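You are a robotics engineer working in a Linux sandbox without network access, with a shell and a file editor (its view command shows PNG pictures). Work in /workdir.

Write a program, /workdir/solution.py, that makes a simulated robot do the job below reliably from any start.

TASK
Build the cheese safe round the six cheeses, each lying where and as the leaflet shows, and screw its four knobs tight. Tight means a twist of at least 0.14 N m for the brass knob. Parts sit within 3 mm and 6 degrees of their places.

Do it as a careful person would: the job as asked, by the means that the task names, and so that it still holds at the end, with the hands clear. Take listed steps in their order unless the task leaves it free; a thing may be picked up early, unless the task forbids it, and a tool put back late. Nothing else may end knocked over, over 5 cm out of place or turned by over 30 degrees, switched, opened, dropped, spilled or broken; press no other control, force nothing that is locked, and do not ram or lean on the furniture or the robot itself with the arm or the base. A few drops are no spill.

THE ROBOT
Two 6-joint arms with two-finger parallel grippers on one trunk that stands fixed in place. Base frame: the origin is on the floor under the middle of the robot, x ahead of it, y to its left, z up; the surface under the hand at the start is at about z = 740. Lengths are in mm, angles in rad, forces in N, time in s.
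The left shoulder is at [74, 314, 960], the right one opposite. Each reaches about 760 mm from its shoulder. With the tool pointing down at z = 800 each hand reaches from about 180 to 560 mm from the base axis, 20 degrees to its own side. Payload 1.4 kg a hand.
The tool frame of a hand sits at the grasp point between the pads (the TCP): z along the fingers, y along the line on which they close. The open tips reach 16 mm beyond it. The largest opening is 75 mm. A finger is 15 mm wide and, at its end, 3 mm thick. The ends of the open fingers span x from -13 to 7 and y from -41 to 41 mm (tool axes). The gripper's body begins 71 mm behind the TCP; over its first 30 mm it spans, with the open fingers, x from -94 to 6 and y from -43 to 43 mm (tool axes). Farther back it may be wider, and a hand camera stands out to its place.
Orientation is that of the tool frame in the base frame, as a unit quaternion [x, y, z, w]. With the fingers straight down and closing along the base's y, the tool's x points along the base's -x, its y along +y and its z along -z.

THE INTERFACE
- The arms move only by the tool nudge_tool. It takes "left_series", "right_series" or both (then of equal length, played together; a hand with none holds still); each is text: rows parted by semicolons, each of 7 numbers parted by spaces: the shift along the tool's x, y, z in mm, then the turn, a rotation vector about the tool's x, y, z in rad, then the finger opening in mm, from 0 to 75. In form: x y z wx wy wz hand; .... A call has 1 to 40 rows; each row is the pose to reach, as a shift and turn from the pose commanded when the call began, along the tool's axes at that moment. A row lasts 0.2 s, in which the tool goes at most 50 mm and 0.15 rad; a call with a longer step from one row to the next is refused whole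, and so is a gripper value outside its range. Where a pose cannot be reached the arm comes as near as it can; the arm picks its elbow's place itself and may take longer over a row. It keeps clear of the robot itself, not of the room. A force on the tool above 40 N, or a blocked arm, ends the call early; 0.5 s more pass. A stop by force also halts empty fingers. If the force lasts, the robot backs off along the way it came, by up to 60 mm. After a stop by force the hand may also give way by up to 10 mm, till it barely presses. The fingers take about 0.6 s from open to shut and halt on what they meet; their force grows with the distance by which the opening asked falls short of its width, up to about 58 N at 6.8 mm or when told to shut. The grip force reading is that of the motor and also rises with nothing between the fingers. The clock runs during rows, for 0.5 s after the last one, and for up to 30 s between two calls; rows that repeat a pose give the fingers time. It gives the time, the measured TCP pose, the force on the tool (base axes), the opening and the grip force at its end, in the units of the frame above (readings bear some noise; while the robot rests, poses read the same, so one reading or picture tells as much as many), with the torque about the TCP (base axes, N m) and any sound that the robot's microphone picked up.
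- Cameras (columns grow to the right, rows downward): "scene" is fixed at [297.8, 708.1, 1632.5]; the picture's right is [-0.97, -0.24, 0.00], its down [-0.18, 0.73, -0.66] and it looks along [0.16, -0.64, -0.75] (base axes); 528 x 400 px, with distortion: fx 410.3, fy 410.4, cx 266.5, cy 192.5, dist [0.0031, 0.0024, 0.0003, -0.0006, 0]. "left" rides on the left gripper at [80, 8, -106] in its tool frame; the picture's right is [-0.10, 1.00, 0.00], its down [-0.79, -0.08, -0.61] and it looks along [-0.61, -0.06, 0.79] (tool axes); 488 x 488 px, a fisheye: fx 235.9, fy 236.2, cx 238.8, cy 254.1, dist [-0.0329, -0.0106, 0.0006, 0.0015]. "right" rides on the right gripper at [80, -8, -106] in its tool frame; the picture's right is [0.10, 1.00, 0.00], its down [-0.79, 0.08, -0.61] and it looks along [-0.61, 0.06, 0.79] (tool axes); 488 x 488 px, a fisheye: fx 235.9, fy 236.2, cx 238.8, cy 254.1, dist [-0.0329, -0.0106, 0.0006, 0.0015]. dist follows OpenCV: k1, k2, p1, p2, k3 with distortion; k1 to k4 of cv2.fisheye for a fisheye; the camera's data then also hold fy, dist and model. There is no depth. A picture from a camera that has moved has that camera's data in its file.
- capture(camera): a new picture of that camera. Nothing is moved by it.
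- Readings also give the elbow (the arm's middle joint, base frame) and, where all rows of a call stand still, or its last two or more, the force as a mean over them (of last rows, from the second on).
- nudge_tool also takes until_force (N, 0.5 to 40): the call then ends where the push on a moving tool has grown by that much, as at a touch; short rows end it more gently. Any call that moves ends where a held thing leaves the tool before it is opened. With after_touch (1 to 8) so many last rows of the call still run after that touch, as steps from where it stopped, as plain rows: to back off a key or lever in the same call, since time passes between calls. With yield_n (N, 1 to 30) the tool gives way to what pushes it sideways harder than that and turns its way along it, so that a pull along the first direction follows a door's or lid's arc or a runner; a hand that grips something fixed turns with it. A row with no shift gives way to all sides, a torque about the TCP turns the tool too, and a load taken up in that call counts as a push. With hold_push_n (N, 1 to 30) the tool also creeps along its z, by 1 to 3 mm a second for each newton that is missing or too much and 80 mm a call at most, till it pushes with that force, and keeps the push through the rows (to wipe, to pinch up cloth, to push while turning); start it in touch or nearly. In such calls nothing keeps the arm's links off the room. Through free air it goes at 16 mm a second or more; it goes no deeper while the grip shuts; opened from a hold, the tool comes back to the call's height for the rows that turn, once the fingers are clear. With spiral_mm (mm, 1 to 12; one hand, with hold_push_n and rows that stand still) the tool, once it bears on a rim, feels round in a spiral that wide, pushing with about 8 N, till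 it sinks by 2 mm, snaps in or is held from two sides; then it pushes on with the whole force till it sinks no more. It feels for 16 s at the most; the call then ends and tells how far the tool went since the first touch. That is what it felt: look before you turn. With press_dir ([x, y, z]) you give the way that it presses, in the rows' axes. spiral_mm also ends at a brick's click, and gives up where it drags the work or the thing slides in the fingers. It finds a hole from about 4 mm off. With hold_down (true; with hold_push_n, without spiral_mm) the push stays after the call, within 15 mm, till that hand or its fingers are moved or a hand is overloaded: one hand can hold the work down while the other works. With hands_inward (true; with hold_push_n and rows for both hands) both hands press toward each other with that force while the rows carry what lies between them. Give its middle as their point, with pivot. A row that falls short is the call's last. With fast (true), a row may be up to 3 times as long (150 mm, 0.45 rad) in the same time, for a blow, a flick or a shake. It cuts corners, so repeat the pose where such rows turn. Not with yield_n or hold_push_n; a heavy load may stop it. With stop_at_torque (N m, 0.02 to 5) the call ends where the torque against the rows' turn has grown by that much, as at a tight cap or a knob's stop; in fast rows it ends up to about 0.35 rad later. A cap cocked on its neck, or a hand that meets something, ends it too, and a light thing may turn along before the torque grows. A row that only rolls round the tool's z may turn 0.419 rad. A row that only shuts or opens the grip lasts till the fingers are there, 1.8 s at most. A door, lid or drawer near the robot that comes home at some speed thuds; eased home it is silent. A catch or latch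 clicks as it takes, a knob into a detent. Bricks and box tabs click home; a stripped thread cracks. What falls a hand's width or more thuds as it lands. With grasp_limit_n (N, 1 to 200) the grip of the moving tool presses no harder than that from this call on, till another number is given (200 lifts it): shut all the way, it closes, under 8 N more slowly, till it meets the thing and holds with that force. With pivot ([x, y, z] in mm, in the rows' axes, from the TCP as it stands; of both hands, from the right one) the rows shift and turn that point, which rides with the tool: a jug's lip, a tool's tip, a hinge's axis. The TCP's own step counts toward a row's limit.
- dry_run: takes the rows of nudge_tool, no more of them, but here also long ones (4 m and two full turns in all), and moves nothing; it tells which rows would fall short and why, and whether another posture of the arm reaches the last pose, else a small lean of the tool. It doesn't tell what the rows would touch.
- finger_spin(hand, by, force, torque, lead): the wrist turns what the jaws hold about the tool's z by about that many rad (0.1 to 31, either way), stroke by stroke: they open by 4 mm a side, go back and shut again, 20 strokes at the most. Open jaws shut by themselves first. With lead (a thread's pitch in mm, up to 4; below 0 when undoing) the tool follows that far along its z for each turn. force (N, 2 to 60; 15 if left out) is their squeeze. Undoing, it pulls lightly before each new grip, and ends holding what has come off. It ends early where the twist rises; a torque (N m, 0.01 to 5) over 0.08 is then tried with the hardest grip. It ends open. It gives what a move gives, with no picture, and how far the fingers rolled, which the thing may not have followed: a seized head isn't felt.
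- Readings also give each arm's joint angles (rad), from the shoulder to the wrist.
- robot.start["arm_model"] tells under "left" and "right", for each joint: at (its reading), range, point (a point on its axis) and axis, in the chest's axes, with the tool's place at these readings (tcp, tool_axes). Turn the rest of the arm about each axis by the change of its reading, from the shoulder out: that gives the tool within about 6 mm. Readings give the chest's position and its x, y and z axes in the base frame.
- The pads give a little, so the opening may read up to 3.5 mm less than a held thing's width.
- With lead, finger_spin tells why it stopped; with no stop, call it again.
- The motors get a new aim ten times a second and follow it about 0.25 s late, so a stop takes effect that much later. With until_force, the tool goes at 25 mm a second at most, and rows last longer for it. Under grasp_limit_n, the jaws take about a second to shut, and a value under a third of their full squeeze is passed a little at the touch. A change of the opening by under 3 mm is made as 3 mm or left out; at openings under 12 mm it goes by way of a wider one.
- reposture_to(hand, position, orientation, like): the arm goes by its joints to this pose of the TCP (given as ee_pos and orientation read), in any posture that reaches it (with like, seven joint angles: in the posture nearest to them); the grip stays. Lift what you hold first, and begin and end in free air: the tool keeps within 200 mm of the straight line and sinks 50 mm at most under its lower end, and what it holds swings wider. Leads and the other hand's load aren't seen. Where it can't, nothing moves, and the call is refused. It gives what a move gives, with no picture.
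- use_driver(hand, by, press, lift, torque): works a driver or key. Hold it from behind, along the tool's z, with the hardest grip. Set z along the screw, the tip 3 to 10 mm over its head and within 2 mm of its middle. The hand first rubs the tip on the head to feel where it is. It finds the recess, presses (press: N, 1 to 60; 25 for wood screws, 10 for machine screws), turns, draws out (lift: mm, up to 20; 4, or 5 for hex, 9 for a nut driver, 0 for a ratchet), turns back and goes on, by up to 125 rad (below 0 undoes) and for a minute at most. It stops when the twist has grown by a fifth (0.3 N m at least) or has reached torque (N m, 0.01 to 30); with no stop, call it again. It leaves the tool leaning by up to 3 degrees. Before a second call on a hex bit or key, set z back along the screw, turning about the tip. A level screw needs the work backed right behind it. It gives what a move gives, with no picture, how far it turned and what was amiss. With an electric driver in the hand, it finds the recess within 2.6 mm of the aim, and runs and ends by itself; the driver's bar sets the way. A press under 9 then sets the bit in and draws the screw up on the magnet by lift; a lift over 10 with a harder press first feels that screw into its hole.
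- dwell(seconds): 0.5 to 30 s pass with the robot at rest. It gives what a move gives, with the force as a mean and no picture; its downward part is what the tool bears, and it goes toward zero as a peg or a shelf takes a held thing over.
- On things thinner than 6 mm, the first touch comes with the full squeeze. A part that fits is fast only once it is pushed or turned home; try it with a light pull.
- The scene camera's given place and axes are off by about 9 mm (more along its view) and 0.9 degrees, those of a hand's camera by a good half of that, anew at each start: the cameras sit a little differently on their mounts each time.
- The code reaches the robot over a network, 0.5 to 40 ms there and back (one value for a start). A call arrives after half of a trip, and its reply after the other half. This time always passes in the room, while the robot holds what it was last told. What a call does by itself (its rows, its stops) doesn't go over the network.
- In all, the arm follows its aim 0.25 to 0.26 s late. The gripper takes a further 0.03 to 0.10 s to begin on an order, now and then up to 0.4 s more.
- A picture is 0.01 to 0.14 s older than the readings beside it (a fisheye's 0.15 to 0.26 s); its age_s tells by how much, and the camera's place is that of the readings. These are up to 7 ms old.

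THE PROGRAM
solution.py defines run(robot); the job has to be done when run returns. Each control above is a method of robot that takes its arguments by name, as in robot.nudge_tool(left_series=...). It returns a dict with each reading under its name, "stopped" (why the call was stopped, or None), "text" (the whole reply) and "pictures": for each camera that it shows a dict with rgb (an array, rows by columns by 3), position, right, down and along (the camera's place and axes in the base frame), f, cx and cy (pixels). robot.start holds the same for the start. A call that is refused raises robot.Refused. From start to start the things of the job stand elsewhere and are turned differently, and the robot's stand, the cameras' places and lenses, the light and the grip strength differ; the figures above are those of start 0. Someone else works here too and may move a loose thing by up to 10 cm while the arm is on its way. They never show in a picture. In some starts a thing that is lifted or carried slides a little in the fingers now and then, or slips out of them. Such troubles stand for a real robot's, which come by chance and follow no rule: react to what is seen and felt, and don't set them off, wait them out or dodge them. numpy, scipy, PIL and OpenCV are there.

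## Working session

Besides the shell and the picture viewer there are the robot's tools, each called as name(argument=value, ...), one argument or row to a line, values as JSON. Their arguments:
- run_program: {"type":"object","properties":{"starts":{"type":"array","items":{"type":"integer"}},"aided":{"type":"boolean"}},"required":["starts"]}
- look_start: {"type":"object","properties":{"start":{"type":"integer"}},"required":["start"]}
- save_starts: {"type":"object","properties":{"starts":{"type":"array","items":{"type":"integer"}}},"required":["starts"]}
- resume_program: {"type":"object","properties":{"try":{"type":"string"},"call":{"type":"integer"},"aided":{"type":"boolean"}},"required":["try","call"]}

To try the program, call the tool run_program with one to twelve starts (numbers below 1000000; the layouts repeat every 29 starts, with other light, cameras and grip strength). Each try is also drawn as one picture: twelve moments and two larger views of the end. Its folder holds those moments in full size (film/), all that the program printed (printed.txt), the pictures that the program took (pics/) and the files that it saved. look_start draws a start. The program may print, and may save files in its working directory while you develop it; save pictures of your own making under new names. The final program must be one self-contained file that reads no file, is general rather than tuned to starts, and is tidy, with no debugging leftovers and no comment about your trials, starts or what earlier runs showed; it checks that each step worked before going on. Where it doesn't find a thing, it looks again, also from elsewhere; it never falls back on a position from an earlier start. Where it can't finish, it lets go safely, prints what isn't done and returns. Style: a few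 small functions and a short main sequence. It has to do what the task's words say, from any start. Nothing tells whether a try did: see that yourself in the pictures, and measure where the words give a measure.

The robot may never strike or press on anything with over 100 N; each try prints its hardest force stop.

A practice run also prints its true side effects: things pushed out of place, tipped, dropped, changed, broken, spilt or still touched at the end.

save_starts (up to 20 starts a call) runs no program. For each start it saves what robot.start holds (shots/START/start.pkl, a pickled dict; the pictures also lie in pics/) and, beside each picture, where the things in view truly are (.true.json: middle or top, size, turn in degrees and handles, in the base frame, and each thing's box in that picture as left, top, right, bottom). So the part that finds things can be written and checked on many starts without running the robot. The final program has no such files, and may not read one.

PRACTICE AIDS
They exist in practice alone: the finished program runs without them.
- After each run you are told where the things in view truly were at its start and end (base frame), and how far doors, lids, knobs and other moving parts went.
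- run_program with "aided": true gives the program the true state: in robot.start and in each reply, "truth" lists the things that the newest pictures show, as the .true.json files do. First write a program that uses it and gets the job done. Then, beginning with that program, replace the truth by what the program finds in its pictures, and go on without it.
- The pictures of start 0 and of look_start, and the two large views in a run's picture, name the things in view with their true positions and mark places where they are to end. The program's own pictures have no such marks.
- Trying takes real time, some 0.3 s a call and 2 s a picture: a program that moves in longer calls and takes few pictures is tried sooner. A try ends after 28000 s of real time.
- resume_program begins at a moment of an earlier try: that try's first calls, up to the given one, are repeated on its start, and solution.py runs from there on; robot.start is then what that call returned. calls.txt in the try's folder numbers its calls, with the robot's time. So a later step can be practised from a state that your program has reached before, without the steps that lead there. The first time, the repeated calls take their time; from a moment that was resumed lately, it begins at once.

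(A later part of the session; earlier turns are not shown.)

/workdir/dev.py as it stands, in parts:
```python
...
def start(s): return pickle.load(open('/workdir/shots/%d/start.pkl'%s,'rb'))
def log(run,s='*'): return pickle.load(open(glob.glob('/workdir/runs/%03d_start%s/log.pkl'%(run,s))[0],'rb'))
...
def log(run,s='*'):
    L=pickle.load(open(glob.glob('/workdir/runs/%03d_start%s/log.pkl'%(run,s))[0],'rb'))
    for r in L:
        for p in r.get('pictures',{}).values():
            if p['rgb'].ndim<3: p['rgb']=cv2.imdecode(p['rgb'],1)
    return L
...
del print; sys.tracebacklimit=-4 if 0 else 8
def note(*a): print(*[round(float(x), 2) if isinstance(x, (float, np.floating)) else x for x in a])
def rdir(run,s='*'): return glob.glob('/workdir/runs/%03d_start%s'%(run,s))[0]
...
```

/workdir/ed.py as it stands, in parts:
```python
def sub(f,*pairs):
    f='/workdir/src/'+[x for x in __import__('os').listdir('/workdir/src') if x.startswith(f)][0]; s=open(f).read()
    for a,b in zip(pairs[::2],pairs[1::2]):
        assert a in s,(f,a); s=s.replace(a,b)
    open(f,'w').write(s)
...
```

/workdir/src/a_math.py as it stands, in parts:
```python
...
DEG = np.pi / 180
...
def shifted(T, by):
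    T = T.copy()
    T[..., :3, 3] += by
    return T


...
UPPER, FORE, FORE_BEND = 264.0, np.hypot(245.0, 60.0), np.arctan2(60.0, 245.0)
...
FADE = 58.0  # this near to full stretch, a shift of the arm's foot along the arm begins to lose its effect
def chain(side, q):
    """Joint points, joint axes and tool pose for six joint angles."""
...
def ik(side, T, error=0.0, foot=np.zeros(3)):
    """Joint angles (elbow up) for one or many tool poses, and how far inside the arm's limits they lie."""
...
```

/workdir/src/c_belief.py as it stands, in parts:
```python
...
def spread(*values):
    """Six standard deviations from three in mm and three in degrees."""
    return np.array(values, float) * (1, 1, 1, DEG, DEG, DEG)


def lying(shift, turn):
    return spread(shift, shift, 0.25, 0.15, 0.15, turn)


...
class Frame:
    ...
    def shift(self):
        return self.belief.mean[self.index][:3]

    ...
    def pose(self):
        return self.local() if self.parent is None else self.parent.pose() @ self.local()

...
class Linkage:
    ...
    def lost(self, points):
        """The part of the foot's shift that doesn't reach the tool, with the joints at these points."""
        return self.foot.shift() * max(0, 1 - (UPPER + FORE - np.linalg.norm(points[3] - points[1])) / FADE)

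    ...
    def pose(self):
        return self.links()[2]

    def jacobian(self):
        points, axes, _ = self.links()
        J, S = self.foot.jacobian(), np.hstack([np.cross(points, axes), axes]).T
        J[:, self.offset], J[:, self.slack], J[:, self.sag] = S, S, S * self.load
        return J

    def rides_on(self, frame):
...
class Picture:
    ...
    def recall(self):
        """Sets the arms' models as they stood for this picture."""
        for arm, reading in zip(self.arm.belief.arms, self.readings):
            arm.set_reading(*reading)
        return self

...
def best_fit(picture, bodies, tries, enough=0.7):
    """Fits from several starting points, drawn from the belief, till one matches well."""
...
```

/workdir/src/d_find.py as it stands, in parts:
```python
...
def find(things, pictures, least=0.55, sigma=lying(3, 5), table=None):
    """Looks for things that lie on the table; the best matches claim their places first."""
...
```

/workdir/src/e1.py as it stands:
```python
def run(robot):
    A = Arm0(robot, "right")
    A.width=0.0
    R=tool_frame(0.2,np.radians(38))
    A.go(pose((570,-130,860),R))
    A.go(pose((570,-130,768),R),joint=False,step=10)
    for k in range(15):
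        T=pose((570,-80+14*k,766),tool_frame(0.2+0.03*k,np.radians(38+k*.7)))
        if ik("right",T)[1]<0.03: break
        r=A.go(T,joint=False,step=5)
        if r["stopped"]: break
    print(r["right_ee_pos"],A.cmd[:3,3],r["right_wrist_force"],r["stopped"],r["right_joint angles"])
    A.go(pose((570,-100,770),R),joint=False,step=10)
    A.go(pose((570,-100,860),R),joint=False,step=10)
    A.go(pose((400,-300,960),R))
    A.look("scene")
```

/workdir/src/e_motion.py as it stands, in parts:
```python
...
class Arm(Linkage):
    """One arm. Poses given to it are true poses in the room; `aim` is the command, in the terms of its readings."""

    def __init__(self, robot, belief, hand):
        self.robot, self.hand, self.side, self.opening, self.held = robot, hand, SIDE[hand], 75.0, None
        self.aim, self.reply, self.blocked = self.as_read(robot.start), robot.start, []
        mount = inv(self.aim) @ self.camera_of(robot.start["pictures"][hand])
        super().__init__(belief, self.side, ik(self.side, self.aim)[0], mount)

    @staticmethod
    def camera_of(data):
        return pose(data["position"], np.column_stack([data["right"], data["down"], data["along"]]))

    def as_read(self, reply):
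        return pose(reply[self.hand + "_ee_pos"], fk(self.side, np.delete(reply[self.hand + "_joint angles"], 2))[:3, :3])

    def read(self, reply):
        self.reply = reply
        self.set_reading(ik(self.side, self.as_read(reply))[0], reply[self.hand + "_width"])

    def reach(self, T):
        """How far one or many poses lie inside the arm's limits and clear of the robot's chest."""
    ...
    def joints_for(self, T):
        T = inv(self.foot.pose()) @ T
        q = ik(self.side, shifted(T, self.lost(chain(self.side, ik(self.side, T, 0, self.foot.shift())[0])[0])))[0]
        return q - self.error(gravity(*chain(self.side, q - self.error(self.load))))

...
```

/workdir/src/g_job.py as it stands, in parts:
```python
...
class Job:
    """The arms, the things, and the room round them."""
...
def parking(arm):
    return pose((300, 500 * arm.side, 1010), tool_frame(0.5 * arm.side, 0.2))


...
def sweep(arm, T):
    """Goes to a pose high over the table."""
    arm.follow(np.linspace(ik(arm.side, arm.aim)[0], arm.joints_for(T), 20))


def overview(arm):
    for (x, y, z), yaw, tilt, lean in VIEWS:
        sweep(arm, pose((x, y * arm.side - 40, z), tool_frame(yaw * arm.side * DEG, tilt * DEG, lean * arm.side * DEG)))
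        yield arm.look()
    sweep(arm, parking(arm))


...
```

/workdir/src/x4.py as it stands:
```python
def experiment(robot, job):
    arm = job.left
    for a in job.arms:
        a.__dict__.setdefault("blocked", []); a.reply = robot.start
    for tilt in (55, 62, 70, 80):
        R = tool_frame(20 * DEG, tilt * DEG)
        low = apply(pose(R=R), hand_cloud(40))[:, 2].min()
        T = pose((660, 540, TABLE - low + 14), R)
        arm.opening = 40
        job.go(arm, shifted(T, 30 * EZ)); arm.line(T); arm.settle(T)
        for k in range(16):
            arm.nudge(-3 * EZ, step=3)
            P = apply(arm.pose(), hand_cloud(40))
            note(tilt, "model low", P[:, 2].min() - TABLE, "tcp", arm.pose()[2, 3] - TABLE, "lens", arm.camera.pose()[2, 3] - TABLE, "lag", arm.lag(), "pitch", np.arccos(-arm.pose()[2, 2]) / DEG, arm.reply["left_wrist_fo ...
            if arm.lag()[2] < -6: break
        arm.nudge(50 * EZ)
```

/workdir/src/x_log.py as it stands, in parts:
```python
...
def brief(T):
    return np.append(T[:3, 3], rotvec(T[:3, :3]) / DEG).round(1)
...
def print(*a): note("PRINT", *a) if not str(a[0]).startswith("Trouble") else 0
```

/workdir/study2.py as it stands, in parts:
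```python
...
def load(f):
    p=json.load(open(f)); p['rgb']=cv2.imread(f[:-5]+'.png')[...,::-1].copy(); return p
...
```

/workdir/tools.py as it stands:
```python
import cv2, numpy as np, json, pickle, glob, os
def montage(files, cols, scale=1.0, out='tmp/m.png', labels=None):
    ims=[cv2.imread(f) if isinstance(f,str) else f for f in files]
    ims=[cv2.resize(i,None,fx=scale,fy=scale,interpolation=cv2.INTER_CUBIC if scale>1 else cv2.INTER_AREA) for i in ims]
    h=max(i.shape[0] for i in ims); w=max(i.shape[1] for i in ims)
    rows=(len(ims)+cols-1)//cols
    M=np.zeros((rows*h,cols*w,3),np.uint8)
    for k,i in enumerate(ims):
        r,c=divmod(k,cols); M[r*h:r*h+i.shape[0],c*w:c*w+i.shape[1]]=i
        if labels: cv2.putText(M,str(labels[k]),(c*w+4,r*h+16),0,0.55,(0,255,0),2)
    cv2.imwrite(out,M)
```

```bash
cd /workdir && sed -n 8,200p runs/035_start0/notes.txt | cut -c1-190 | grep -v "^\[.*\]   \(moved\|at grasp\|over\|down\)" | head -120
```

```text
[  27    50]   offers [('panel rack', np.float64(0.68), array([621., 244.])), ('panel rack', np.float64(0.65), array([620., 244.])), ('panel rack', np.float64(0.62), array([622., 267.]))]
[  27    50]   offers []
[  27    50] MISSING []
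[  27    50] CHECKPOINT survey
[  27    50] site [679.8  19.2 739.8  -0.    0.   -3.8] 518.04 -> [474. -55. 740.   0.   0.  30.] 64.25 566
[  27    50] PULL 5 (np.int64(100), np.int64(4)) 1.69
[  27    50] PICK white 4.79 right 64 tilt 20.0 w 46.0 [369.4  13.2] -> [ 384. -634.  740.   -0.   -0.  -90.]
[  29    85]   see right white 0.84/71 finger+ 0.81/63 finger- 0.88/63 
[  32    90]   grip 45.2 7.0
[  35    93]   see right white 0.76/69 finger+ 0.81/48 finger- 0.79/50 
[  35    93]   in hand [-0.4   0.23  0.   -0.23 -0.11  0.09] lag [ 0.85 -0.36  0.49] 45.2 7.3
[  37    99]   see right white 0.68/62 finger+ 0.90/49 finger- 0.89/50 
[  46   110]   see right white 0.87/62 finger+ 0.91/63 finger- 0.92/63 
[  46   110]   left at [-0.3 -0.1 -0.   0.  -0.1  0.5]
[  46   110] PICK log 5.4 left 201 tilt 30.0 w 32 [476.2 -48.4] -> [531. 458. 740.   0.   0. 120.]
[  49   119]   see left log 0.81/82 finger+ 0.80/65 finger- 0.79/65 
[  53   125]   grip 31.3 7.9
[  56   128]   see left log 0.65/82 finger+ 0.75/58 finger- 0.79/50 
[  56   128]   in hand [-2.19 -0.45 -0.38  0.02  0.31  0.48] lag [ 0.83 -0.56  0.93] 31.3 7.3
[  58   134]   see left log 0.65/77 finger+ 0.74/58 finger- 0.87/50 
[  64   141]   see left log 0.82/82 finger+ 0.77/65 finger- 0.85/65 
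[  64   141]   left at [-0.3  0.3  0.   0.   0.   0.1]
[  64   141] PICK pyramid 5.61 right 105 tilt 30.0 w 46.0 [ 482.4 -162.3] -> [ 510. -613.  740.    0.    0.   60.]
[  67   149]   see right pyramid 0.79/94 finger+ 0.80/63 finger- 0.79/63 
[  71   155]   grip 45.2 6.4
[  74   158]   see right pyramid 0.62/82 finger+ 0.74/52 finger- 0.78/56 
[  74   158]   in hand [-0.03  0.18 -0.06  0.35  0.28  0.29] lag [0.52 0.34 0.77] 45.2 6.8
[  76   163]   see right pyramid 0.69/65 finger+ 0.85/52 finger- 0.87/56 
[  85   173]   see right pyramid 0.78/84 finger+ 0.86/63 finger- 0.88/63 
[  85   173]   left at [ 0.3  1.   0.2 -0.   0.  -0.3]
[  85   173] CHECKPOINT cleared
[  88   182]   see left base 0.81/336 finger+ 0.86/65 finger- 0.92/65 
[  90   183]   see left base 0.80/323 finger+ 0.79/65 finger- 0.91/65 
[  95   190]   in socket [ 0.39  0.28 -1.81] [ 0.  0. -0.] [ 0.01 -0.76 -5.57]
[  97   196]   grip 11.2 [-0.35 -2.27 -5.2 ]
[  99   201]   see right base 0.74/316 finger+ 0.92/63 finger- 0.81/63 
[ 101   203]   see right base 0.78/308 finger+ 0.89/63 finger- 0.78/63 
[ 106   209]   in socket [-0.54  0.05 -1.36] [-0.  0. -0.] [-0.12  0.05 -2.73]
[ 108   212]   grip 11.2 [-1.25  0.77 -2.85]
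[ 109   218] !! stopped in row 25 (right hand): the held thing left the tool; the commanded pose is now the measured one []
[ 109   218] TROUBLE stopped in row 25 (right hand): the held thing left the tool; the commanded pose is now the measured one
[ 113   223] site [508.2 -42.  740.    0.    0.   29.2] 108.1 -> [450. -10. 740.   0.   0.  75.] 52.17 628
[ 113   223] PULL 5 (np.int64(124), np.int64(4)) 1.37
[ 113   223] PICK square 5.13 left 105 tilt 30.0 w 46.0 [386.1 163. ] -> [405. 521. 740.   0.   0. 150.]
[ 116   238]   see left square 0.69/88 finger+ 0.79/65 finger- 0.83/65 
[ 121   246]   grip 45.4 6.8
[ 124   248]   see left square 0.58/88 finger+ 0.75/53 finger- 0.77/50 
[ 124   248]   in hand [-0.36  0.09  0.47 -0.66 -0.28 -0.44] lag [4.61 0.14 2.64] 45.4 6.8
[ 126   254]   see left square 0.63/87 finger+ 0.87/56 finger- 0.84/53 WIDE3 0.30
[ 135   264]   see left square 0.78/88 finger+ 0.87/65 finger- 0.82/65 
[ 135   264]   left at [-0.   0.7 -0.  -0.2  0.  -1.1]
[ 135   264] CHECKPOINT cleared
[ 138   274]   see left base 0.85/347 finger+ 0.82/65 finger- 0.74/65 
[ 140   275]   see left base 0.88/346 finger+ 0.82/65 finger- 0.82/65 
[ 142   276]   see left base 0.84/335 finger+ 0.83/65 finger- 0.82/65 
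[ 147   283]   in socket [-0.07  0.14 -0.68] [0. 0. 0.] [ 4.31  0.59 -2.13]
[ 149   290] !! stopped in row 2 (left hand): the force on the tool passed its limit at 40 N (the readings are from after the stop); the commanded pose is now the measured one []
[ 149   290] TROUBLE stopped in row 2 (left hand): the force on the tool passed its limit at 40 N (the readings are from after the stop); the commanded pose is now the measured one
[ 151   293] site [517.6 -49.1 740.    0.1   0.1  25. ] 166.9 -> [450. -10. 740.   0.   0.  75.] 52.53 628
[ 151   293] PULL 5 (np.int64(124), np.int64(4)) 5.21
[ 151   293] CHECKPOINT cleared
[ 154   309]   see left base 0.87/350 finger+ 0.84/65 finger- 0.84/65 
[ 156   311]   see left base 0.83/336 finger+ 0.82/65 finger- 0.84/65 
[ 161   317]   in socket [-0.21  0.47 -1.05] [ 0.  0. -0.] [ 0.21 -0.27 -2.24]
[ 163   324]   grip 11.2 [ 0.41 -0.27 -2.24]
[ 165   328]   see right base 0.78/301 finger+ 0.88/63 finger- 0.75/63 
[ 167   329]   see right base 0.78/285 finger+ 0.90/63 finger- 0.75/63 
[ 172   336]   in socket [-1.38 -0.28 -1.58] [-0. -0.  0.] [ 2.33 -1.92 -1.86]
[ 174   343]   grip 11.2 [ 2.71 -2.19 -1.76]
[ 175   347] !! stopped in row 18 (left hand): the held thing left the tool; the commanded pose is now the measured one []
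[ 175   347] TROUBLE stopped in row 18 (left hand): the held thing left the tool; the commanded pose is now the measured one
[ 179   353] site [485.2 -33.  740.    0.    0.   50.4] 106.73 -> [450. -10. 740.   0.   0.  75.] 50.67 679
[ 179   353] PULL 5 (np.int64(116), np.int64(4)) 1.32
[ 179   353] CHECKPOINT cleared
[ 183   376]   see left base 0.65/165 finger+ 0.62/65 finger- 0.58/65 WIDE1 0.27
[ 185   379]   see left base 0.90/143 finger+ 0.64/65 finger- 0.72/65 WIDE1 0.62
[ 187   380]   see left base 0.90/149 finger+ 0.64/65 finger- 0.73/65 
[ 189   382]   see left base 0.88/145 finger+ 0.62/65 finger- 0.70/65 
[ 194   388]   in socket [ 0.58  0.28 -1.37] [ 0. -0. -0.] [ 0.06 -0.26 -3.76]
[ 196   391]   grip 11.3 [ 0.21 -0.19 -2.92]
[ 198   395]   see right base 0.77/316 finger+ 0.92/63 finger- 0.76/63 WIDE1 0.55
[ 200   397]   see right base 0.81/279 finger+ 0.92/63 finger- 0.79/63 
[ 202   398]   see right base 0.78/265 finger+ 0.92/63 finger- 0.79/63 
[ 207   405]   in socket [-0.01  0.21 -0.51] [ 0.01 -0.01  0.  ] [ 0.32 -1.65 -2.2 ]
[ 209   408]   grip 11.3 [ 0.38 -1.71 -1.95]
[ 210   413] !! stopped in row 22 (left hand): the held thing left the tool; the commanded pose is now the measured one []
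[ 210   413] TROUBLE stopped in row 22 (left hand): the held thing left the tool; the commanded pose is now the measured one
[ 214   417] site [467.5 -21.  740.    0.    0.   71. ] 51.77 -> [450. -10. 740.   0.   0.  75.] 49.38 606
[ 214   417] PULL 5 (np.int64(116), np.int64(4)) 1.18
[ 214   417] CHECKPOINT cleared
[ 218   441]   see left base 0.34/159 finger+ 0.71/65 finger- 0.75/65 WIDE3 0.18
[ 218   441] TROUBLE the base is not where it was
[ 218   441] SEARCH ['base'] [487.78 -28.11 740.  ]
[ 222   450]   offers [('base', np.float64(0.88), array([510., -40.])), ('base', np.float64(0.42), array([499., -55.])), ('base', np.float64(0.27), array([523., -42.]))]
[ 222   450] site [509.9 -40.2 740.1   0.    0.1  51.1] 110.37 -> [426. -10. 740.   0.   0.  90.] 51.04 675
[ 222   450] PULL 5 (np.int64(116), np.int64(4)) 1.51
[ 222   450] CHECKPOINT cleared
[ 225   469]   see left base 0.91/150 finger+ 0.66/65 finger- 0.64/65 
[ 227   471]   see left base 0.87/143 finger+ 0.66/65 finger- 0.62/65 
[ 232   477]   in socket [ 0.64  0.05 -0.84] [ 0.    0.01 -0.01] [ 2.58  0.63 -0.76]
[ 234   480]   grip 11.3 [ 2.1   0.13 -0.76]
[ 236   484]   see right base 0.78/317 finger+ 0.89/63 finger- 0.82/63 
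[ 238   486]   see right base 0.75/308 finger+ 0.81/63 finger- 0.73/63 
[ 243   493]   in socket [-0.11 -1.14 -1.68] [-0.01  0.   -0.  ] [ 1.38  0.02 -2.4 ]
[ 245   496]   grip 11.3 [ 1.28  0.31 -2.18]
[ 246   502] !! stopped in row 23 (right hand): the held thing left the tool; the commanded pose is now the measured one []
[ 246   502] TROUBLE stopped in row 23 (right hand): the held thing left the tool; the commanded pose is now the measured one
[ 246   502] NOT DONE a step failed time and again
[ 246   502] CHECKPOINT failed
[ 252   519] real time 537.65 cpu 71.81 MB 455
```

```bash
cd /workdir && cat rp.py; ls; ls runs/035_start20 runs/035_start20/pics | head -40; sed -n 80,140p dev.py; diff <(cat old/src_031/c_belief.py) src/c_belief.py
```

```text
"""Replay helpers: pictures and readings of a run"""
from dev import *
import study2
class Replay:
    def __init__(s,run,start,name):
        s.job=ck(run,name,start); s.L={r['n']:r for r in log(run,start)}; s.P={r['n']:(last,f) for r,last,f in study2.pictures(run,start)}
    def at(s,n):
        while 'left_width' not in s.L[n]: n-=1
        for a in s.job.arms: a.read(s.L[n])
    def pic(s,n):
        last,f=s.P[n]; arm=s.job.left if 'left' in os.path.basename(f) else s.job.right
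        s.at(n); return take(arm,study2.load(f),last[arm.hand+'_width'])
    def truth(s,n,name): return [t for t in study2.things(s.L[n]) if name in t['name']]
ba.py
boot.py
build.sh
det.py
dev.py
dev0.py
dims.py
ed.py
ev.py
fake.py
fit2.py
fit3.py
fit4.py
fitarm.py
go.sh
kin.py
lay.py
old
pics
rep.sh
rp.py
runs
shots
solution.py
src
start0
study.py
study2.py
tmp
tools.py
z.py
runs/035_start20:
calls.txt
ck_failed.pkl
ck_survey.pkl
film
film.png
log.pkl
notes.txt
pics
printed.txt
snaps
solution.py

runs/035_start20/pics:
000_left.json
000_left.png
000_right.json
000_right.png
000_scene.json
000_scene.png
003_right.json
003_right.png
006_right.json
006_right.png
008_right.json
008_right.png
011_right.json
011_right.png
013_right.json
013_right.png
016_right.json
016_right.png
020_left.json
020_left.png
022_left.json
022_left.png
025_left.json
025_left.png
027_left.json
027_left.png
        j,rows=pickle.load(open(rdir(run,s)+'/snaps/%04d.pkl'%n,'rb')); im=(255*(cv2.imdecode(j,1)/255.)**.7).astype(np.uint8)
        sel=[r[1] for r in rows if (r[0] in kinds if kinds else not r[0].startswith('finger'))] or [np.array([[0,0],[487,487.]])]
        uv=np.vstack(sel); c=(uv.min(0)+uv.max(0))/2; r=half or int(min(243,(uv.max(0)-uv.min(0)).max()/2+25)); c=np.clip(c,r,488-r).astype(int); k=size/(2*r)
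        im=cv2.resize(im[c[1]-r:c[1]+r,c[0]-r:c[0]+r],(size,size),interpolation=cv2.INTER_CUBIC)
        for kind,uv,w in rows*dots:
            for p,ww in zip(uv,w): cv2.circle(im,tuple((((p-c+r+.5)*k-.5)*16).astype(int)),18,(0,255,0) if ww>.5 else (0,0,255),-1,cv2.LINE_AA,4)
        ims.append(im[::-1,::-1].copy())
    montage(ims,cols,labels=ns)
def plan_view(job,k=.6):
    im=np.where(job.table[...,None],(90,60,40),(20,20,20)).astype(np.uint8); im=cv2.resize(im,None,fx=3*k,fy=3*k,interpolation=0)
    for t in sorted([t for t in job.things if t.known],key=lambda t:t.pose()[2,3]+t.shape.high[2]):
        P=cv2.convexHull(((apply(t.pose(),t.shape.cloud)[:,1::-1]-GRID[0,0,::-1])*k).astype(np.int32)); cv2.polylines(im,[P],True,(255,255,255),1)
    im=im[::-1,::-1].copy()
    for t in job.things:
        if t.known and t.kind in SMALL:
            p=(t.pose()[1::-1,3]-GRID[0,0,::-1])*k; cv2.putText(im,t.kind[:2],(int(im.shape[1]-p[0]-7),int(im.shape[0]-p[1]+3)),0,.35,(0,255,255),1)
    return im
45,46c45,50
<     def move_to(self, parent, sigma, pivot=None):
<         self.put(parent, self.pose() if parent is None else inv(parent.pose()) @ self.pose(), sigma, pivot)
---
>     def loosen(self, sigma):
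>         self.belief.cov = self.belief.cov.copy()
>         self.belief.cov[self.index, self.index] += np.diag(np.square(sigma))
> 
>     def shift(self):
>         return self.belief.mean[self.index][:3]
105a110,120
>     def lost(self, points):
>         """The part of the foot's shift that doesn't reach the tool, with the joints at these points."""
>         return self.foot.shift() * max(0, 1 - (UPPER + FORE - np.linalg.norm(points[3] - points[1])) / FADE)
> 
>     def links_at(self, q):
>         """The true joint points, joint axes and tool pose for some readings."""
>         F, (points, axes, T) = self.foot.pose(), chain(self.side, q + self.error(self.load))
>         lost = self.lost(points)
>         points[3:] -= lost
>         return apply(F, points), axes @ F[:3, :3].T, F @ shifted(T, -lost)
> 
108,109c123
<             F, (points, axes, T) = self.foot.pose(), chain(self.side, self.q + self.error(self.load))
<             self.cache = self.belief.mean.tobytes(), (apply(F, points), axes @ F[:3, :3].T, F @ T)
---
>             self.cache = self.belief.mean.tobytes(), self.links_at(self.q)
142,143c156,157
<         self.focal, self.centre = np.array([data["f"], data["fy"]]), np.array([data["cx"], data["cy"]])
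<         self.dist, self.raw, self.centre = data["dist"], data["rgb"], self.centre + (1.3, 0.3)
---
>         self.focal, self.centre = np.array([data["f"], data["fy"]]), np.array([data["cx"] + 1.3, data["cy"] + 0.3])
>         self.dist, self.raw = data["dist"], data["rgb"]
205c219,224
< def visible_edges(picture, bodies):
---
> def distinct(sides):
>     """Whether the tones on the two sides of each edge differ enough to be sure that it shows."""
>     return np.linalg.norm((sides[:, 0, :3] - sides[:, 1, :3]) / (0.3, 0.3, 0.15), axis=1) > 1
> 
> 
> def visible_edges(picture, bodies, faint=False):
213,214c232
<         crease = np.sum(s.left * s.right, 1) < 0.8
<         use = (np.maximum(left, right) > 0) & (crease | (np.minimum(left, right) < 0)) & (far < 750)
---
>         use = (np.maximum(left, right) > 0) & (s.crease | (np.minimum(left, right) < 0)) & (far < 750)
223d240
<     contrast = np.linalg.norm((sides[:, 0, :3] - sides[:, 1, :3]) / (0.3, 0.3, 0.15), axis=1)
225c242,243
<     seen = (depth > far - 2.0) & (contrast > 1) & ~sliver & ((behind != PAINT["vague"]) | (depth > far + 10) | (facing.min(1) > 0))
---
>     seen = (depth > far - 2.0) & (distinct(sides) | faint) & ~sliver
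>     seen &= (behind != PAINT["vague"]) | (depth > far + 10) | (facing.min(1) > 0)
268c286
<             edges = visible_edges(picture, bodies)
---
>             edges = visible_edges(picture, bodies, n == rounds - 2)
276c294
<             scores[body] = weight.mean(), len(index)
---
>             scores[body] = weight[distinct(sides)].sum() / max(distinct(sides).sum(), 1), distinct(sides).sum()
```

```bash
cd /workdir && sed -n 1,40p study2.py; cat > sv.py <<'E'
"""Offline survey from a run's logged calls: python sv.py run starts"""
from dev import *
import study2
class Tape:
    class Refused(Exception): pass
    def __init__(s,run,st):
        s.start=start(st%29) if st<29 else None
        s.L=log(run,st); s.P={r['n']:f for r,last,f in study2.pictures(run,st)}; s.k=0; s.n=0
    def nudge_tool(s,**kw):
        r=s.L[s.k]; s.k+=1; s.n=s.k; assert r['call']=='nudge_tool'; return r
    def capture(s,camera):
        r=s.L[s.k]; s.k+=1; s.n=s.k; return {'pictures':{camera:study2.load(s.P[r['n']])}}
def pictures(run,st):
    job=Job(Tape(run,st)); sweep(job.left, parking(job.left))
    right,left=list(overview(job.right)),list(overview(job.left)); return job,right,left
if __name__=='__main__':
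    import dev
    for st in map(int,sys.argv[2].split(',')):
        job,right,left=pictures(int(sys.argv[1]),st)
        for own in (right,left):
            m=best_fit(own[0].recall(), own[0].arm.parts, 12, 0.8); a=own[0].arm
            print(st,a.hand,'fingers',round(m,2),job.belief.mean[a.camera.index]/spread(1,1,1,1,1,1))
E
export OMP_NUM_THREADS=1; python sv.py 35 20,23,5,13,0,10 2>&1 | tail -30;  python sv.py 33 20,23,5,13,0,10 2>&1 | tail -30
```

```text
from dev import *
def pictures(run,s):
    d=rdir(run,s); L=log(run,s); files=sorted(glob.glob(d+'/pics/*.json')); files=[f for f in files if 'true' not in f]
    caps=[r for r in L if r['call']=='capture']; files=[f for f in files if not os.path.basename(f).startswith('000')]
    assert len(files)==len(caps),(len(files),len(caps))
    last=None; it=iter(files)
    for r in L:
        if 'left_width' in r: last=r
        if r['call']=='capture':
            f=next(it); yield r,last,f
def load(f):
    p=json.load(open(f)); p['rgb']=cv2.imread(f[:-5]+'.png')[...,::-1].copy(); return p
def things(r):
    T=r.get('truth'); return T['things'] if isinstance(T,dict) else T or []
def measure(run,s,upto=330):
    """true camera pose for each picture, from the base's true pose"""
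    out=[]; job=ck(run,'survey',s); b=job.belief; mean,cov=b.mean.copy(),b.cov.copy()
    for t in job.things[1:]: t.known=False
    for r,last,f in pictures(run,s):
        tb=[t for t in things(r) if 'base' in t['name']]
        if not tb or r['n']>upto: continue
        p=load(f); arm=job.left if 'left' in f else job.right
        b.mean,b.cov=mean.copy(),cov.copy()
        for a in job.arms: a.read(last)
        job.base.put(None,true_pose(tb[0]),np.zeros(6)+1e-4)
        pic=take(arm,p,last[arm.hand+'_width']); C=arm.camera.pose()
        if np.linalg.norm((C-job.base.pose())[:3,3])>480: continue
        F=arm.foot.pose(); arm.foot.put(None,F,spread(10,10,6,.7,.7,.7),arm.pose())
        m=best_fit(pic,[job.base],6,.75); e=visible_edges(pic,[job.base]).get(job.base,([],))[0]
        if m>.68 and len(e)>140:
            J=arm.camera.jacobian(); out.append((arm.hand,r['n'],arm.q.copy(),arm.camera.pose(),inv(arm.mount),C,tb[0]['centre']))
        arm.foot.__dict__.update(ck0[arm.hand]) if 0 else None
        job2=ck(run,'survey',s) if 0 else None
        arm.foot.pivot=pose((60,300*arm.side,920)); arm.foot.rest=inv(arm.foot.pivot)
    return out,job
20 right fingers 0.85 [-2.98 -1.19 -1.47  0.08  0.1   0.04]
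20 left fingers 0.89 [ 1.78 -5.57 -1.68  0.28  0.27  0.12]
23 right fingers 0.88 [-1.64 -9.58  4.98  0.34  0.19 -0.3 ]
23 left fingers 0.88 [ 2.53 -1.15  0.65  0.32  0.43  0.11]
5 right fingers 0.88 [ 1.34 -1.71  3.68  0.34 -0.08 -0.2 ]
5 left fingers 0.89 [ 0.98  3.04  0.6   0.42  0.56 -0.18]
13 right fingers 0.84 [ 2.17 -2.14 -1.17 -0.26  0.17  0.16]
13 left fingers 0.87 [-1.05  4.6  -2.42  0.13  0.7   0.36]
0 right fingers 0.9 [-1.61  2.45  4.9   0.21  0.32 -0.13]
0 left fingers 0.89 [ 2.15 -4.52 -2.95  0.19  0.72  0.08]
10 right fingers 0.88 [ 0.32 -1.61  4.6   0.84  0.62  0.1 ]
10 left fingers 0.86 [ -4.49 -10.7   -2.58   0.55   0.33  -0.05]
20 right fingers 0.85 [-3.07 -1.15 -1.4   0.11  0.14  0.04]
20 left fingers 0.89 [ 1.69 -5.43 -1.77  0.33  0.31  0.13]
23 right fingers 0.88 [-1.52 -9.62  4.95  0.32  0.15 -0.3 ]
23 left fingers 0.88 [ 2.53 -1.11  0.64  0.33  0.43  0.11]
5 right fingers 0.88 [ 1.26 -1.8   3.69  0.3  -0.06 -0.23]
5 left fingers 0.9 [ 0.98  2.99  0.6   0.41  0.56 -0.18]
13 right fingers 0.84 [ 2.13 -2.14 -1.17 -0.26  0.19  0.15]
13 left fingers 0.87 [-0.95  4.55 -2.39  0.12  0.67  0.39]
0 right fingers 0.9 [-1.59  2.5   4.89  0.22  0.31 -0.14]
0 left fingers 0.88 [ 2.08 -4.51 -2.92  0.21  0.74  0.07]
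10 right fingers 0.87 [ 0.48 -1.57  4.57  0.84  0.57  0.16]
10 left fingers 0.87 [ -4.53 -10.97  -2.5    0.44   0.34  -0.09]
```

```bash
cd /workdir && cat > z.py <<'E'
from sv import *
import sv
for run in (33,35):
  for st in (20,5):
    job,right,left=pictures(run,st)
    for own in (right, left):
        a=own[0].arm
        best_fit(own[0].recall(), a.parts, 12, 0.8)
        find([job.base], own[:1], sigma=lying(30, 8))
        print(run,st,a.hand,'base',brief(job.base.pose()),'cam',job.belief.mean[a.camera.index]/spread(1,1,1,1,1,1),'off',job.belief.mean[a.offset]/DEG, 'foot',job.belief.mean[a.foot.index]/spread(1,1,1,1,1,1))
        for picture in own[:3]:
            m=best_fit(picture.recall(), a.parts + [job.base], 8)
            print('   ',round(m,2),brief(job.base.pose()),'cam',job.belief.mean[a.camera.index]/spread(1,1,1,1,1,1),'off',job.belief.mean[a.offset]/DEG, 'foot',job.belief.mean[a.foot.index]/spread(1,1,1,1,1,1))
E
sed -i 's/^def note(\*a): print/def note(*a):\n    if "offers" not in str(a[0]) or os.environ.get("V"): print/' dev.py; export OMP_NUM_THREADS=1; python z.py 2>&1 | tail -40
```

```text
33 20 right base [ 606.7 -152.8  740.    -0.    -0.    90.6] cam [-3.07 -1.12 -1.41  0.13  0.14  0.04] off [ 0.01  0.05  0.03  1.59  0.95 -3.51] foot [ 6.97  5.53  0.51 -0.01 -0.45  0.  ]
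    0.89 [ 606.6 -153.1  740.    -0.    -0.    90.7] cam [-3.15 -1.1  -1.38  0.14  0.17  0.04] off [ 0.01  0.06  0.03  1.65  0.97 -3.57] foot [ 7.22  5.63  0.57 -0.01 -0.48  0.  ]
    0.85 [ 606.3 -155.8  740.    -0.    -0.    90.1] cam [-3.37 -0.89 -1.31  0.25  0.26  0.05] off [ 0.01  0.09  0.05  1.95  1.22 -3.02] foot [ 8.72  5.96  0.96  0.02 -0.58  0.  ]
    0.87 [ 604.9 -157.4  740.     0.    -0.    89.7] cam [-3.44 -0.71 -1.3   0.33  0.29  0.06] off [ 0.01  0.03  0.04  2.18  1.3  -2.59] foot [ 9.46  5.86 -0.07 -0.02 -0.85 -0.  ]
33 20 left base [ 602.9 -158.   740.    -0.    -0.    90.4] cam [ 1.69 -5.39 -1.77  0.34  0.31  0.13] off [-0.01  0.04  0.05  1.56 -0.02 -0.73] foot [ 7.1  -0.64  0.49 -0.04 -0.28  0.  ]
    0.6 [632.9 -85.5 740.    0.1   0.1 103.7] cam [ 1.58 -5.67 -1.74  0.21  0.36  0.13] off [ 1.08 -0.53 -0.6  10.09  4.21 13.92] foot [ 32.78   7.86 -10.96   0.09  -3.43   0.  ]
    0.47 [630.6 -87.5 740.    0.2   0.  102.4] cam [ 1.6  -5.82 -1.71  0.13  0.35  0.14] off [ 1.24 -0.65 -0.34  9.76  4.03 12.51] foot [ 31.84   8.92 -10.81  -0.04  -3.4    0.  ]
    0.42 [633.1 -91.4 740.    0.2   0.1 103. ] cam [ 1.46 -5.87 -1.74  0.1   0.42  0.16] off [ 1.47 -0.38 -0.01  9.11  3.84 13.64] foot [30.76  9.88 -8.23  0.3  -3.64  0.  ]
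33 5 right base [606.7  22.6 740.   -0.    0.   10.1] cam [ 1.26 -1.82  3.69  0.3  -0.06 -0.23] off [ 0.02 -0.08 -0.13 -3.17  0.08 -0.07] foot [-14.6    0.01   1.9    0.02  -0.4   -0.  ]
    0.89 [606.8  22.7 740.   -0.    0.   10. ] cam [ 1.33 -1.71  3.69  0.35 -0.08 -0.21] off [ 0.02 -0.09 -0.13 -3.24  0.1  -0.07] foot [-14.91   0.06   1.86   0.02  -0.39  -0.  ]
    0.86 [614.2   8.9 740.   -0.    0.    6.6] cam [ 1.3  -1.71  3.64  0.33 -0.07 -0.21] off [ 0.04 -0.16 -0.23 -1.91  1.67  2.99] foot [-10.11   2.09   0.     0.03  -0.79  -0.  ]
    0.88 [612.5   5.5 740.    0.    0.1   5.9] cam [ 1.2  -1.58  3.62  0.39 -0.03 -0.25] off [ 0.06 -0.32 -0.3  -1.18  1.7   3.88] foot [-8.09  1.19 -3.01 -0.07 -1.38 -0.  ]
33 5 left base [614.4   6.  740.    0.   -0.    6.5] cam [ 0.99  3.02  0.59  0.42  0.56 -0.18] off [ 0.01 -0.03 -0.04 -0.79 -0.67  1.13] foot [-3.71  2.93  1.83 -0.09 -0.44  0.  ]
    0.49 [637.5  59.9 740.    0.1  -0.   20.4] cam [ 0.86  3.03  0.59  0.43  0.61 -0.21] off [-0.05  0.1   0.28  2.19  5.75 13.8 ] foot [12.55 -5.72  1.08  0.07 -1.05  0.  ]
    0.45 [637.4  56.9 740.    0.1  -0.1  18.6] cam [ 0.81  3.    0.53  0.38  0.62 -0.23] off [ 0.11  0.08  0.7   0.78  5.23 12.36] foot [ 8.28  0.25  4.49  0.33 -1.37  0.  ]
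    0.48 [635.2  58.7 740.    0.2  -0.1  17.5] cam [ 0.79  3.3   0.48  0.51  0.64 -0.22] off [-0.1  -0.08  0.81  1.52  3.64 11.81] foot [13.78  6.39  2.33  0.53 -2.14  0.  ]
35 20 right base [ 606.3 -153.9  740.    -0.    -0.    90.5] cam [-2.98 -1.16 -1.47  0.09  0.1   0.04] off [ 0.01  0.05  0.03  1.63  0.97 -3.5 ] foot [ 7.11  5.58  0.56 -0.01 -0.47  0.  ]
    0.89 [ 606.2 -154.1  740.    -0.    -0.    90.6] cam [-3.07 -1.14 -1.44  0.11  0.14  0.03] off [ 0.01  0.06  0.03  1.68  0.98 -3.55] foot [ 7.34  5.64  0.63 -0.01 -0.5   0.  ]
    0.84 [ 606.6 -157.1  740.    -0.    -0.    89.8] cam [-3.27 -0.89 -1.35  0.23  0.23  0.05] off [ 0.01  0.11  0.09  1.84  1.43 -2.81] foot [ 8.61  6.41  1.54  0.02 -0.5   0.  ]
    0.86 [ 605.1 -158.2  740.     0.    -0.    89.5] cam [-3.38 -0.68 -1.34  0.33  0.27  0.06] off [ 0.01  0.04  0.08  2.04  1.44 -2.43] foot [ 9.16  6.13  0.26 -0.01 -0.77 -0.  ]
35 20 left base [ 602.6 -158.2  740.    -0.    -0.    90.4] cam [ 1.78 -5.53 -1.68  0.3   0.27  0.12] off [-0.01  0.04  0.06  1.63 -0.   -0.74] foot [ 7.41 -0.69  0.45 -0.04 -0.28  0.  ]
    0.87 [ 601.1 -158.4  740.    -0.    -0.    90.2] cam [ 1.74 -5.48 -1.7   0.32  0.29  0.13] off [ 0.01  0.03  0.03  1.73 -0.14 -0.9 ] foot [ 7.39 -0.3   0.34 -0.05 -0.35  0.  ]
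    0.86 [ 599.6 -160.3  740.    -0.    -0.    89.2] cam [ 1.7  -5.65 -1.7   0.22  0.31  0.12] off [-0.    0.03  0.31  1.65 -0.58 -1.81] foot [ 8.99  0.34  1.44 -0.17 -0.33  0.  ]
    0.8 [ 606.1 -154.   740.    -0.     0.    91. ] cam [ 1.58 -5.67 -1.72  0.21  0.37  0.14] off [ 0.04  0.1   0.53  2.   -0.34  0.3 ] foot [11.82  1.41  1.55  0.01 -0.99  0.  ]
35 5 right base [606.3  23.3 740.   -0.    0.   10.2] cam [ 1.34 -1.73  3.68  0.33 -0.08 -0.2 ] off [ 0.02 -0.09 -0.13 -3.25  0.16 -0.27] foot [-15.01   0.37   1.79   0.02  -0.38   0.  ]
    0.89 [606.4  23.4 740.   -0.    0.   10.2] cam [ 1.35 -1.63  3.67  0.38 -0.09 -0.2 ] off [ 0.02 -0.09 -0.13 -3.33  0.18 -0.28] foot [-15.34   0.44   1.75   0.01  -0.37   0.  ]
    0.85 [613.3   9.5 740.   -0.    0.    6.9] cam [ 1.3  -1.69  3.64  0.34 -0.07 -0.2 ] off [ 0.03 -0.18 -0.23 -1.88  1.63  2.73] foot [-10.04   2.19  -0.35   0.03  -0.85  -0.  ]
    0.87 [611.8   6.  740.    0.    0.1   6.1] cam [ 1.19 -1.55  3.62  0.4  -0.03 -0.23] off [ 0.06 -0.32 -0.3  -1.16  1.69  3.66] foot [-7.98  1.36 -3.24 -0.07 -1.43 -0.  ]
35 5 left base [614.6   6.8 740.    0.   -0.    6.5] cam [ 0.99  3.06  0.59  0.44  0.56 -0.18] off [ 0.   -0.02 -0.04 -0.78 -0.67  1.13] foot [-3.62  2.9   1.8  -0.08 -0.42  0.  ]
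    0.5 [636.3  59.1 740.    0.   -0.   19.8] cam [ 0.87  3.14  0.58  0.47  0.6  -0.2 ] off [-0.03  0.12  0.27  2.27  5.48 13.38] foot [12.64 -5.32  1.46  0.07 -1.12 -0.  ]
    0.44 [636.1  55.3 740.    0.1  -0.1  18.1] cam [ 0.83  3.12  0.53  0.44  0.61 -0.22] off [ 0.2   0.11  0.73  0.67  5.13 12.03] foot [ 7.39  0.56  5.45  0.34 -1.3  -0.  ]
    0.49 [633.5  57.2 740.    0.2  -0.1  17.1] cam [ 0.89  3.48  0.47  0.59  0.6  -0.2 ] off [-0.07 -0.07  0.87  1.51  3.29 11.7 ] foot [13.87  7.37  2.77  0.59 -2.29 -0.  ]
```

```bash
cd /workdir && cat ed.py; python - <<'E'
from ed import *
sub('c','''    def lost(self, points):
        """The part of the foot's shift that doesn't reach the tool, with the joints at these points."""
        return self.foot.shift() * max(0, 1 - (UPPER + FORE - np.linalg.norm(points[3] - points[1])) / FADE)
''','''    @staticmethod
    def fading(points):
        """The share of the foot's shift that doesn't reach the tool, with the joints at these points."""
        return max(0, 1 - (UPPER + FORE - np.linalg.norm(points[3] - points[1])) / FADE)
''','''        lost = self.lost(points)
''','''        lost = self.foot.shift() * self.fading(points)
''','''        J[:, self.offset], J[:, self.slack], J[:, self.sag] = S, S, S * self.load
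''','''        J[:, self.offset], J[:, self.slack], J[:, self.sag] = S, S, S * self.load
        J[:, self.foot.index][:, :3] *= 1 - self.fading(points)
''')
sub('e','''        q = ik(self.side, shifted(T, self.lost(chain(self.side, ik(self.side, T, 0, self.foot.shift())[0])[0])))[0]
''','''        points = chain(self.side, ik(self.side, T, 0, self.foot.shift())[0])[0]
        q = ik(self.side, shifted(T, self.foot.shift() * self.fading(points)))[0]
''')
E
grep -n "lost(" src/*.py *.py; export OMP_NUM_THREADS=1; python z.py 2>&1 | tail -40; ls runs | tr '\n' ' '
```

```text
def sub(f,*pairs):
    f='/workdir/src/'+[x for x in __import__('os').listdir('/workdir/src') if x.startswith(f)][0]; s=open(f).read()
    for a,b in zip(pairs[::2],pairs[1::2]):
        assert a in s,(f,a); s=s.replace(a,b)
    open(f,'w').write(s)
def cut(f,a,b,new):
    f='/workdir/src/'+[x for x in __import__('os').listdir('/workdir/src') if x.startswith(f)][0]; s=open(f).read()
    i=s.index(a); j=s.index(b,i) if b else len(s); open(f,'w').write(s[:i]+new+s[j:])
src/e_motion.py:68:        q = ik(self.side, shifted(T, self.lost(chain(self.side, ik(self.side, T, 0, self.foot.shift())[0])[0])))[0]
solution.py:446:    def lost(self, points):
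solution.py:453:        lost = self.lost(points)
solution.py:888:        q = ik(self.side, shifted(T, self.lost(chain(self.side, ik(self.side, T, 0, self.foot.shift())[0])[0])))[0]
Traceback (most recent call last):
  File "/workdir/z.py", line 5, in <module>
    job,right,left=pictures(run,st)
                   ~~~~~~~~^^^^^^^^
  File "/workdir/sv.py", line 14, in pictures
    job=Job(Tape(run,st)); sweep(job.left, parking(job.left))
                           ~~~~~^^^^^^^^^^^^^^^^^^^^^^^^^^^^^
  File "/workdir/src/g_job.py", line 72, in sweep
    arm.follow(np.linspace(ik(arm.side, arm.aim)[0], arm.joints_for(T), 20))
                                                     ~~~~~~~~~~~~~~^^^
  File "/workdir/src/e_motion.py", line 68, in joints_for
    q = ik(self.side, shifted(T, self.lost(chain(self.side, ik(self.side, T, 0, self.foot.shift())[0])[0])))[0]
                                 ^^^^^^^^^
AttributeError: 'Arm' object has no attribute 'lost'
002_start1 004_start2 005_start2 006_start4 007_start4 008_start4 009_start4 010_start5 011_start17 011_start19 011_start4 011_start8 012_start17 012_start19 012_start8 013_start8 014_start5 015_start0 015_start14 015_start17 015_start21 015_start3 015_start9 016_start14 017_start0 017_start14 017_start17 017_start21 017_start3 017_start9 018_start11 019_start11 020_start11 020_start17 020_start2 020_start4 021_start11 022_start11 023_start11 024_start18 024_start25 024_start9 025_start18 026_start18 027_start18 028_start11 029_start11 030_start11 031_start11 032_start17 033_start0 033_start10 033_start13 033_start20 033_start23 033_start5 034_start0 034_start10 034_start13 034_start20 034_start23 034_start5 035_start0 035_start10 035_start13 035_start20 035_start23 035_start5 Traceback (most recent call last):
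  File "<stdin>", line 15, in <module>
  File "/workdir/ed.py", line 4, in sub
    assert a in s,(f,a); s=s.replace(a,b)
           ^^^^^^
AssertionError: ('/workdir/src/e1.py', '        q = ik(self.side, shifted(T, self.lost(chain(self.side, ik(self.side, T, 0, self.foot.shift())[0])[0])))[0]\n')
```

```bash
cd /workdir && mkdir -p old/x && mv src/cam0.py src/e1.py src/k.py src/x0.py src/x1.py src/x2_panels.py src/x3.py src/x4.py old/x/ && rm -rf runs/034_* && python - <<'E'
from ed import *
sub('e_','''        q = ik(self.side, shifted(T, self.lost(chain(self.side, ik(self.side, T, 0, self.foot.shift())[0])[0])))[0]
''','''        points = chain(self.side, ik(self.side, T, 0, self.foot.shift())[0])[0]
        q = ik(self.side, shifted(T, self.foot.shift() * self.fading(points)))[0]
''')
E
grep -n "fading" src/*.py; export OMP_NUM_THREADS=1; python z.py 2>&1 | tail -40
```

```text
src/c_belief.py:111:    def fading(points):
src/c_belief.py:118:        lost = self.foot.shift() * self.fading(points)
src/c_belief.py:134:        J[:, self.foot.index][:, :3] *= 1 - self.fading(points)
src/e_motion.py:69:        q = ik(self.side, shifted(T, self.foot.shift() * self.fading(points)))[0]
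33 20 right base [ 606.6 -153.   740.    -0.    -0.    90.6] cam [-3.07 -1.13 -1.41  0.13  0.14  0.04] off [ 0.01  0.04  0.01  1.64  0.96 -3.53] foot [ 7.03  5.56  0.22 -0.01 -0.46  0.  ]
    0.89 [ 606.5 -153.2  740.    -0.    -0.    90.7] cam [-3.15 -1.1  -1.38  0.14  0.17  0.04] off [ 0.01  0.04  0.01  1.69  0.97 -3.58] foot [ 7.26  5.61  0.28 -0.01 -0.49  0.  ]
    0.85 [ 606.2 -155.6  740.    -0.    -0.    90.1] cam [-3.38 -0.89 -1.31  0.25  0.26  0.05] off [-0.    0.1   0.04  1.9   1.24 -3.05] foot [ 8.29  6.18  1.17  0.02 -0.54  0.  ]
    0.87 [ 604.8 -157.2  740.     0.    -0.    89.7] cam [-3.45 -0.72 -1.3   0.33  0.29  0.06] off [ 0.    0.07  0.05  2.06  1.32 -2.59] foot [ 8.92  6.04  0.54 -0.03 -0.79  0.  ]
33 20 left base [ 602.5 -157.5  740.    -0.    -0.    90.5] cam [ 1.69 -5.4  -1.77  0.34  0.31  0.13] off [-0.01 -0.04 -0.02  1.71  0.02 -0.7 ] foot [ 6.89 -0.63 -1.28 -0.03 -0.24  0.  ]
    0.87 [ 601.6 -157.   740.    -0.    -0.    90.4] cam [ 1.64 -5.32 -1.79  0.38  0.33  0.12] off [-0.01 -0.06 -0.04  1.87 -0.03 -0.74] foot [ 7.42 -0.54 -1.47 -0.04 -0.33  0.  ]
    0.86 [ 598.4 -160.8  740.    -0.1   -0.    89.3] cam [ 1.62 -5.46 -1.76  0.3   0.34  0.13] off [-0.09 -0.07 -0.2   1.7  -0.5  -1.83] foot [ 3.74 -0.91 -1.27 -0.14 -0.11 -0.  ]
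    0.78 [ 604.2 -154.1  740.    -0.1    0.    91.5] cam [ 1.52 -5.55 -1.78  0.25  0.39  0.15] off [ 0.    0.12 -0.16  2.04  0.01  0.58] foot [ 3.3   0.37  1.48  0.05 -0.56 -0.  ]
33 5 right base [606.8  22.5 740.   -0.    0.   10. ] cam [ 1.26 -1.82  3.69  0.29 -0.06 -0.23] off [ 0.02 -0.09 -0.13 -3.16  0.09 -0.02] foot [-14.54   0.04   1.8    0.02  -0.4    0.  ]
    0.89 [606.9  22.6 740.   -0.    0.   10. ] cam [ 1.33 -1.72  3.69  0.34 -0.08 -0.21] off [ 0.02 -0.09 -0.13 -3.23  0.11 -0.04] foot [-14.83   0.11   1.78   0.02  -0.39   0.  ]
    0.85 [614.1   9.5 740.   -0.    0.    6.7] cam [ 1.31 -1.75  3.65  0.31 -0.07 -0.21] off [ 0.01 -0.15 -0.17 -2.01  1.6   2.83] foot [-9.86  2.38  0.26  0.03 -0.76  0.  ]
    0.87 [612.8   6.4 740.    0.    0.1   6. ] cam [ 1.21 -1.62  3.63  0.37 -0.03 -0.24] off [ 0.07 -0.23 -0.15 -1.48  1.65  3.75] foot [-7.8   1.23 -1.66 -0.09 -1.32  0.  ]
33 5 left base [613.7   7.5 740.    0.   -0.    6.6] cam [ 0.99  3.01  0.59  0.42  0.56 -0.18] off [-0.   -0.14 -0.13 -0.51 -0.6   1.24] foot [-3.42  2.7  -0.43 -0.08 -0.42  0.  ]
    0.9 [613.3   7.7 740.    0.   -0.    6.7] cam [ 0.84  3.13  0.58  0.47  0.61 -0.2 ] off [-0.   -0.14 -0.14 -0.48 -0.63  1.24] foot [-3.38  2.78 -0.49 -0.09 -0.45  0.  ]
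    0.87 [612.5  11.1 740.    0.   -0.    7.3] cam [ 0.72  3.    0.51  0.38  0.66 -0.22] off [-0.22 -0.01 -0.05 -0.15 -0.89  1.76] foot [-0.46  1.18  1.46 -0.17 -0.78  0.  ]
    0.89 [610.6  12.9 740.    0.    0.    7.8] cam [ 0.72  2.93  0.48  0.33  0.67 -0.21] off [-0.2   0.01 -0.02  0.15 -0.96  2.47] foot [ 0.25  2.18  1.27 -0.04 -1.16  0.  ]
35 20 right base [ 606.2 -154.1  740.    -0.    -0.    90.5] cam [-2.98 -1.16 -1.47  0.09  0.1   0.04] off [ 0.01  0.04  0.01  1.66  0.98 -3.51] foot [ 7.13  5.59  0.26 -0.01 -0.48  0.  ]
    0.89 [ 606.1 -154.3  740.    -0.    -0.    90.6] cam [-3.06 -1.14 -1.45  0.11  0.13  0.03] off [ 0.01  0.04  0.01  1.72  0.98 -3.55] foot [ 7.39  5.63  0.33 -0.01 -0.51  0.  ]
    0.85 [ 606.4 -157.1  740.    -0.    -0.    89.8] cam [-3.28 -0.9  -1.35  0.23  0.23  0.05] off [ 0.01  0.11  0.07  1.81  1.45 -2.82] foot [ 8.06  6.49  1.6   0.03 -0.46  0.  ]
    0.86 [ 604.9 -158.1  740.     0.    -0.    89.5] cam [-3.39 -0.69 -1.34  0.33  0.27  0.06] off [ 0.01  0.06  0.07  1.97  1.45 -2.43] foot [ 8.57  6.14  0.57 -0.02 -0.72  0.  ]
35 20 left base [ 601.9 -157.4  740.    -0.    -0.    90.4] cam [ 1.78 -5.54 -1.68  0.29  0.27  0.12] off [-0.01 -0.05 -0.03  1.85  0.   -0.72] foot [ 7.46 -0.62 -1.39 -0.04 -0.27 -0.  ]
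    0.88 [ 600.9 -156.8  740.    -0.    -0.    90.4] cam [ 1.74 -5.48 -1.7   0.32  0.29  0.13] off [-0.01 -0.07 -0.05  2.03 -0.05 -0.75] foot [ 8.06 -0.5  -1.59 -0.05 -0.36 -0.  ]
    0.86 [ 598.  -160.9  740.    -0.1   -0.    89.3] cam [ 1.69 -5.59 -1.71  0.25  0.31  0.12] off [-0.05 -0.09 -0.21  1.82 -0.46 -1.82] foot [ 3.89 -0.53 -1.55 -0.13 -0.09  0.  ]
    0.8 [ 602.2 -154.7  740.    -0.1    0.    91.2] cam [ 1.57 -5.61 -1.73  0.23  0.37  0.14] off [ 0.02  0.05 -0.15  2.2  -0.12  0.38] foot [ 4.22  0.84  0.08  0.06 -0.65  0.  ]
35 5 right base [606.3  23.1 740.   -0.    0.   10.2] cam [ 1.34 -1.73  3.68  0.33 -0.08 -0.2 ] off [ 0.02 -0.09 -0.13 -3.22  0.17 -0.26] foot [-14.85   0.43   1.75   0.02  -0.4    0.  ]
    0.89 [606.5  23.2 740.   -0.    0.   10.2] cam [ 1.4  -1.65  3.67  0.37 -0.11 -0.2 ] off [ 0.02 -0.09 -0.13 -3.3   0.19 -0.26] foot [-15.16   0.49   1.72   0.02  -0.38   0.  ]
    0.86 [613.   10.3 740.   -0.    0.    7. ] cam [ 1.35 -1.7   3.63  0.33 -0.08 -0.2 ] off [ 0.   -0.16 -0.17 -1.99  1.54  2.54] foot [-9.85  2.52 -0.09  0.04 -0.81  0.  ]
    0.87 [612.1   6.9 740.    0.    0.1   6.2] cam [ 1.22 -1.57  3.61  0.39 -0.04 -0.23] off [ 0.06 -0.24 -0.15 -1.44  1.65  3.55] foot [-7.76  1.45 -1.96 -0.08 -1.38  0.  ]
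35 5 left base [613.9   8.2 740.    0.   -0.    6.6] cam [ 0.99  3.06  0.59  0.43  0.56 -0.18] off [-0.   -0.13 -0.13 -0.52 -0.59  1.22] foot [-3.38  2.65 -0.4  -0.08 -0.4   0.  ]
    0.9 [613.6   8.3 740.    0.   -0.    6.7] cam [ 0.83  3.17  0.57  0.49  0.62 -0.2 ] off [-0.   -0.14 -0.14 -0.5  -0.62  1.23] foot [-3.4   2.74 -0.45 -0.09 -0.42  0.  ]
    0.87 [612.7  11.6 740.    0.   -0.    7.4] cam [ 0.72  3.05  0.52  0.4   0.66 -0.22] off [-0.2  -0.01 -0.04 -0.17 -0.85  1.82] foot [-0.38  1.43  1.45 -0.16 -0.76  0.  ]
    0.88 [611.   13.8 740.    0.    0.    8. ] cam [ 0.78  2.97  0.49  0.34  0.64 -0.2 ] off [-0.18  0.04 -0.    0.11 -0.86  2.72] foot [ 0.23  2.29  1.58 -0.01 -1.15  0.  ]
```

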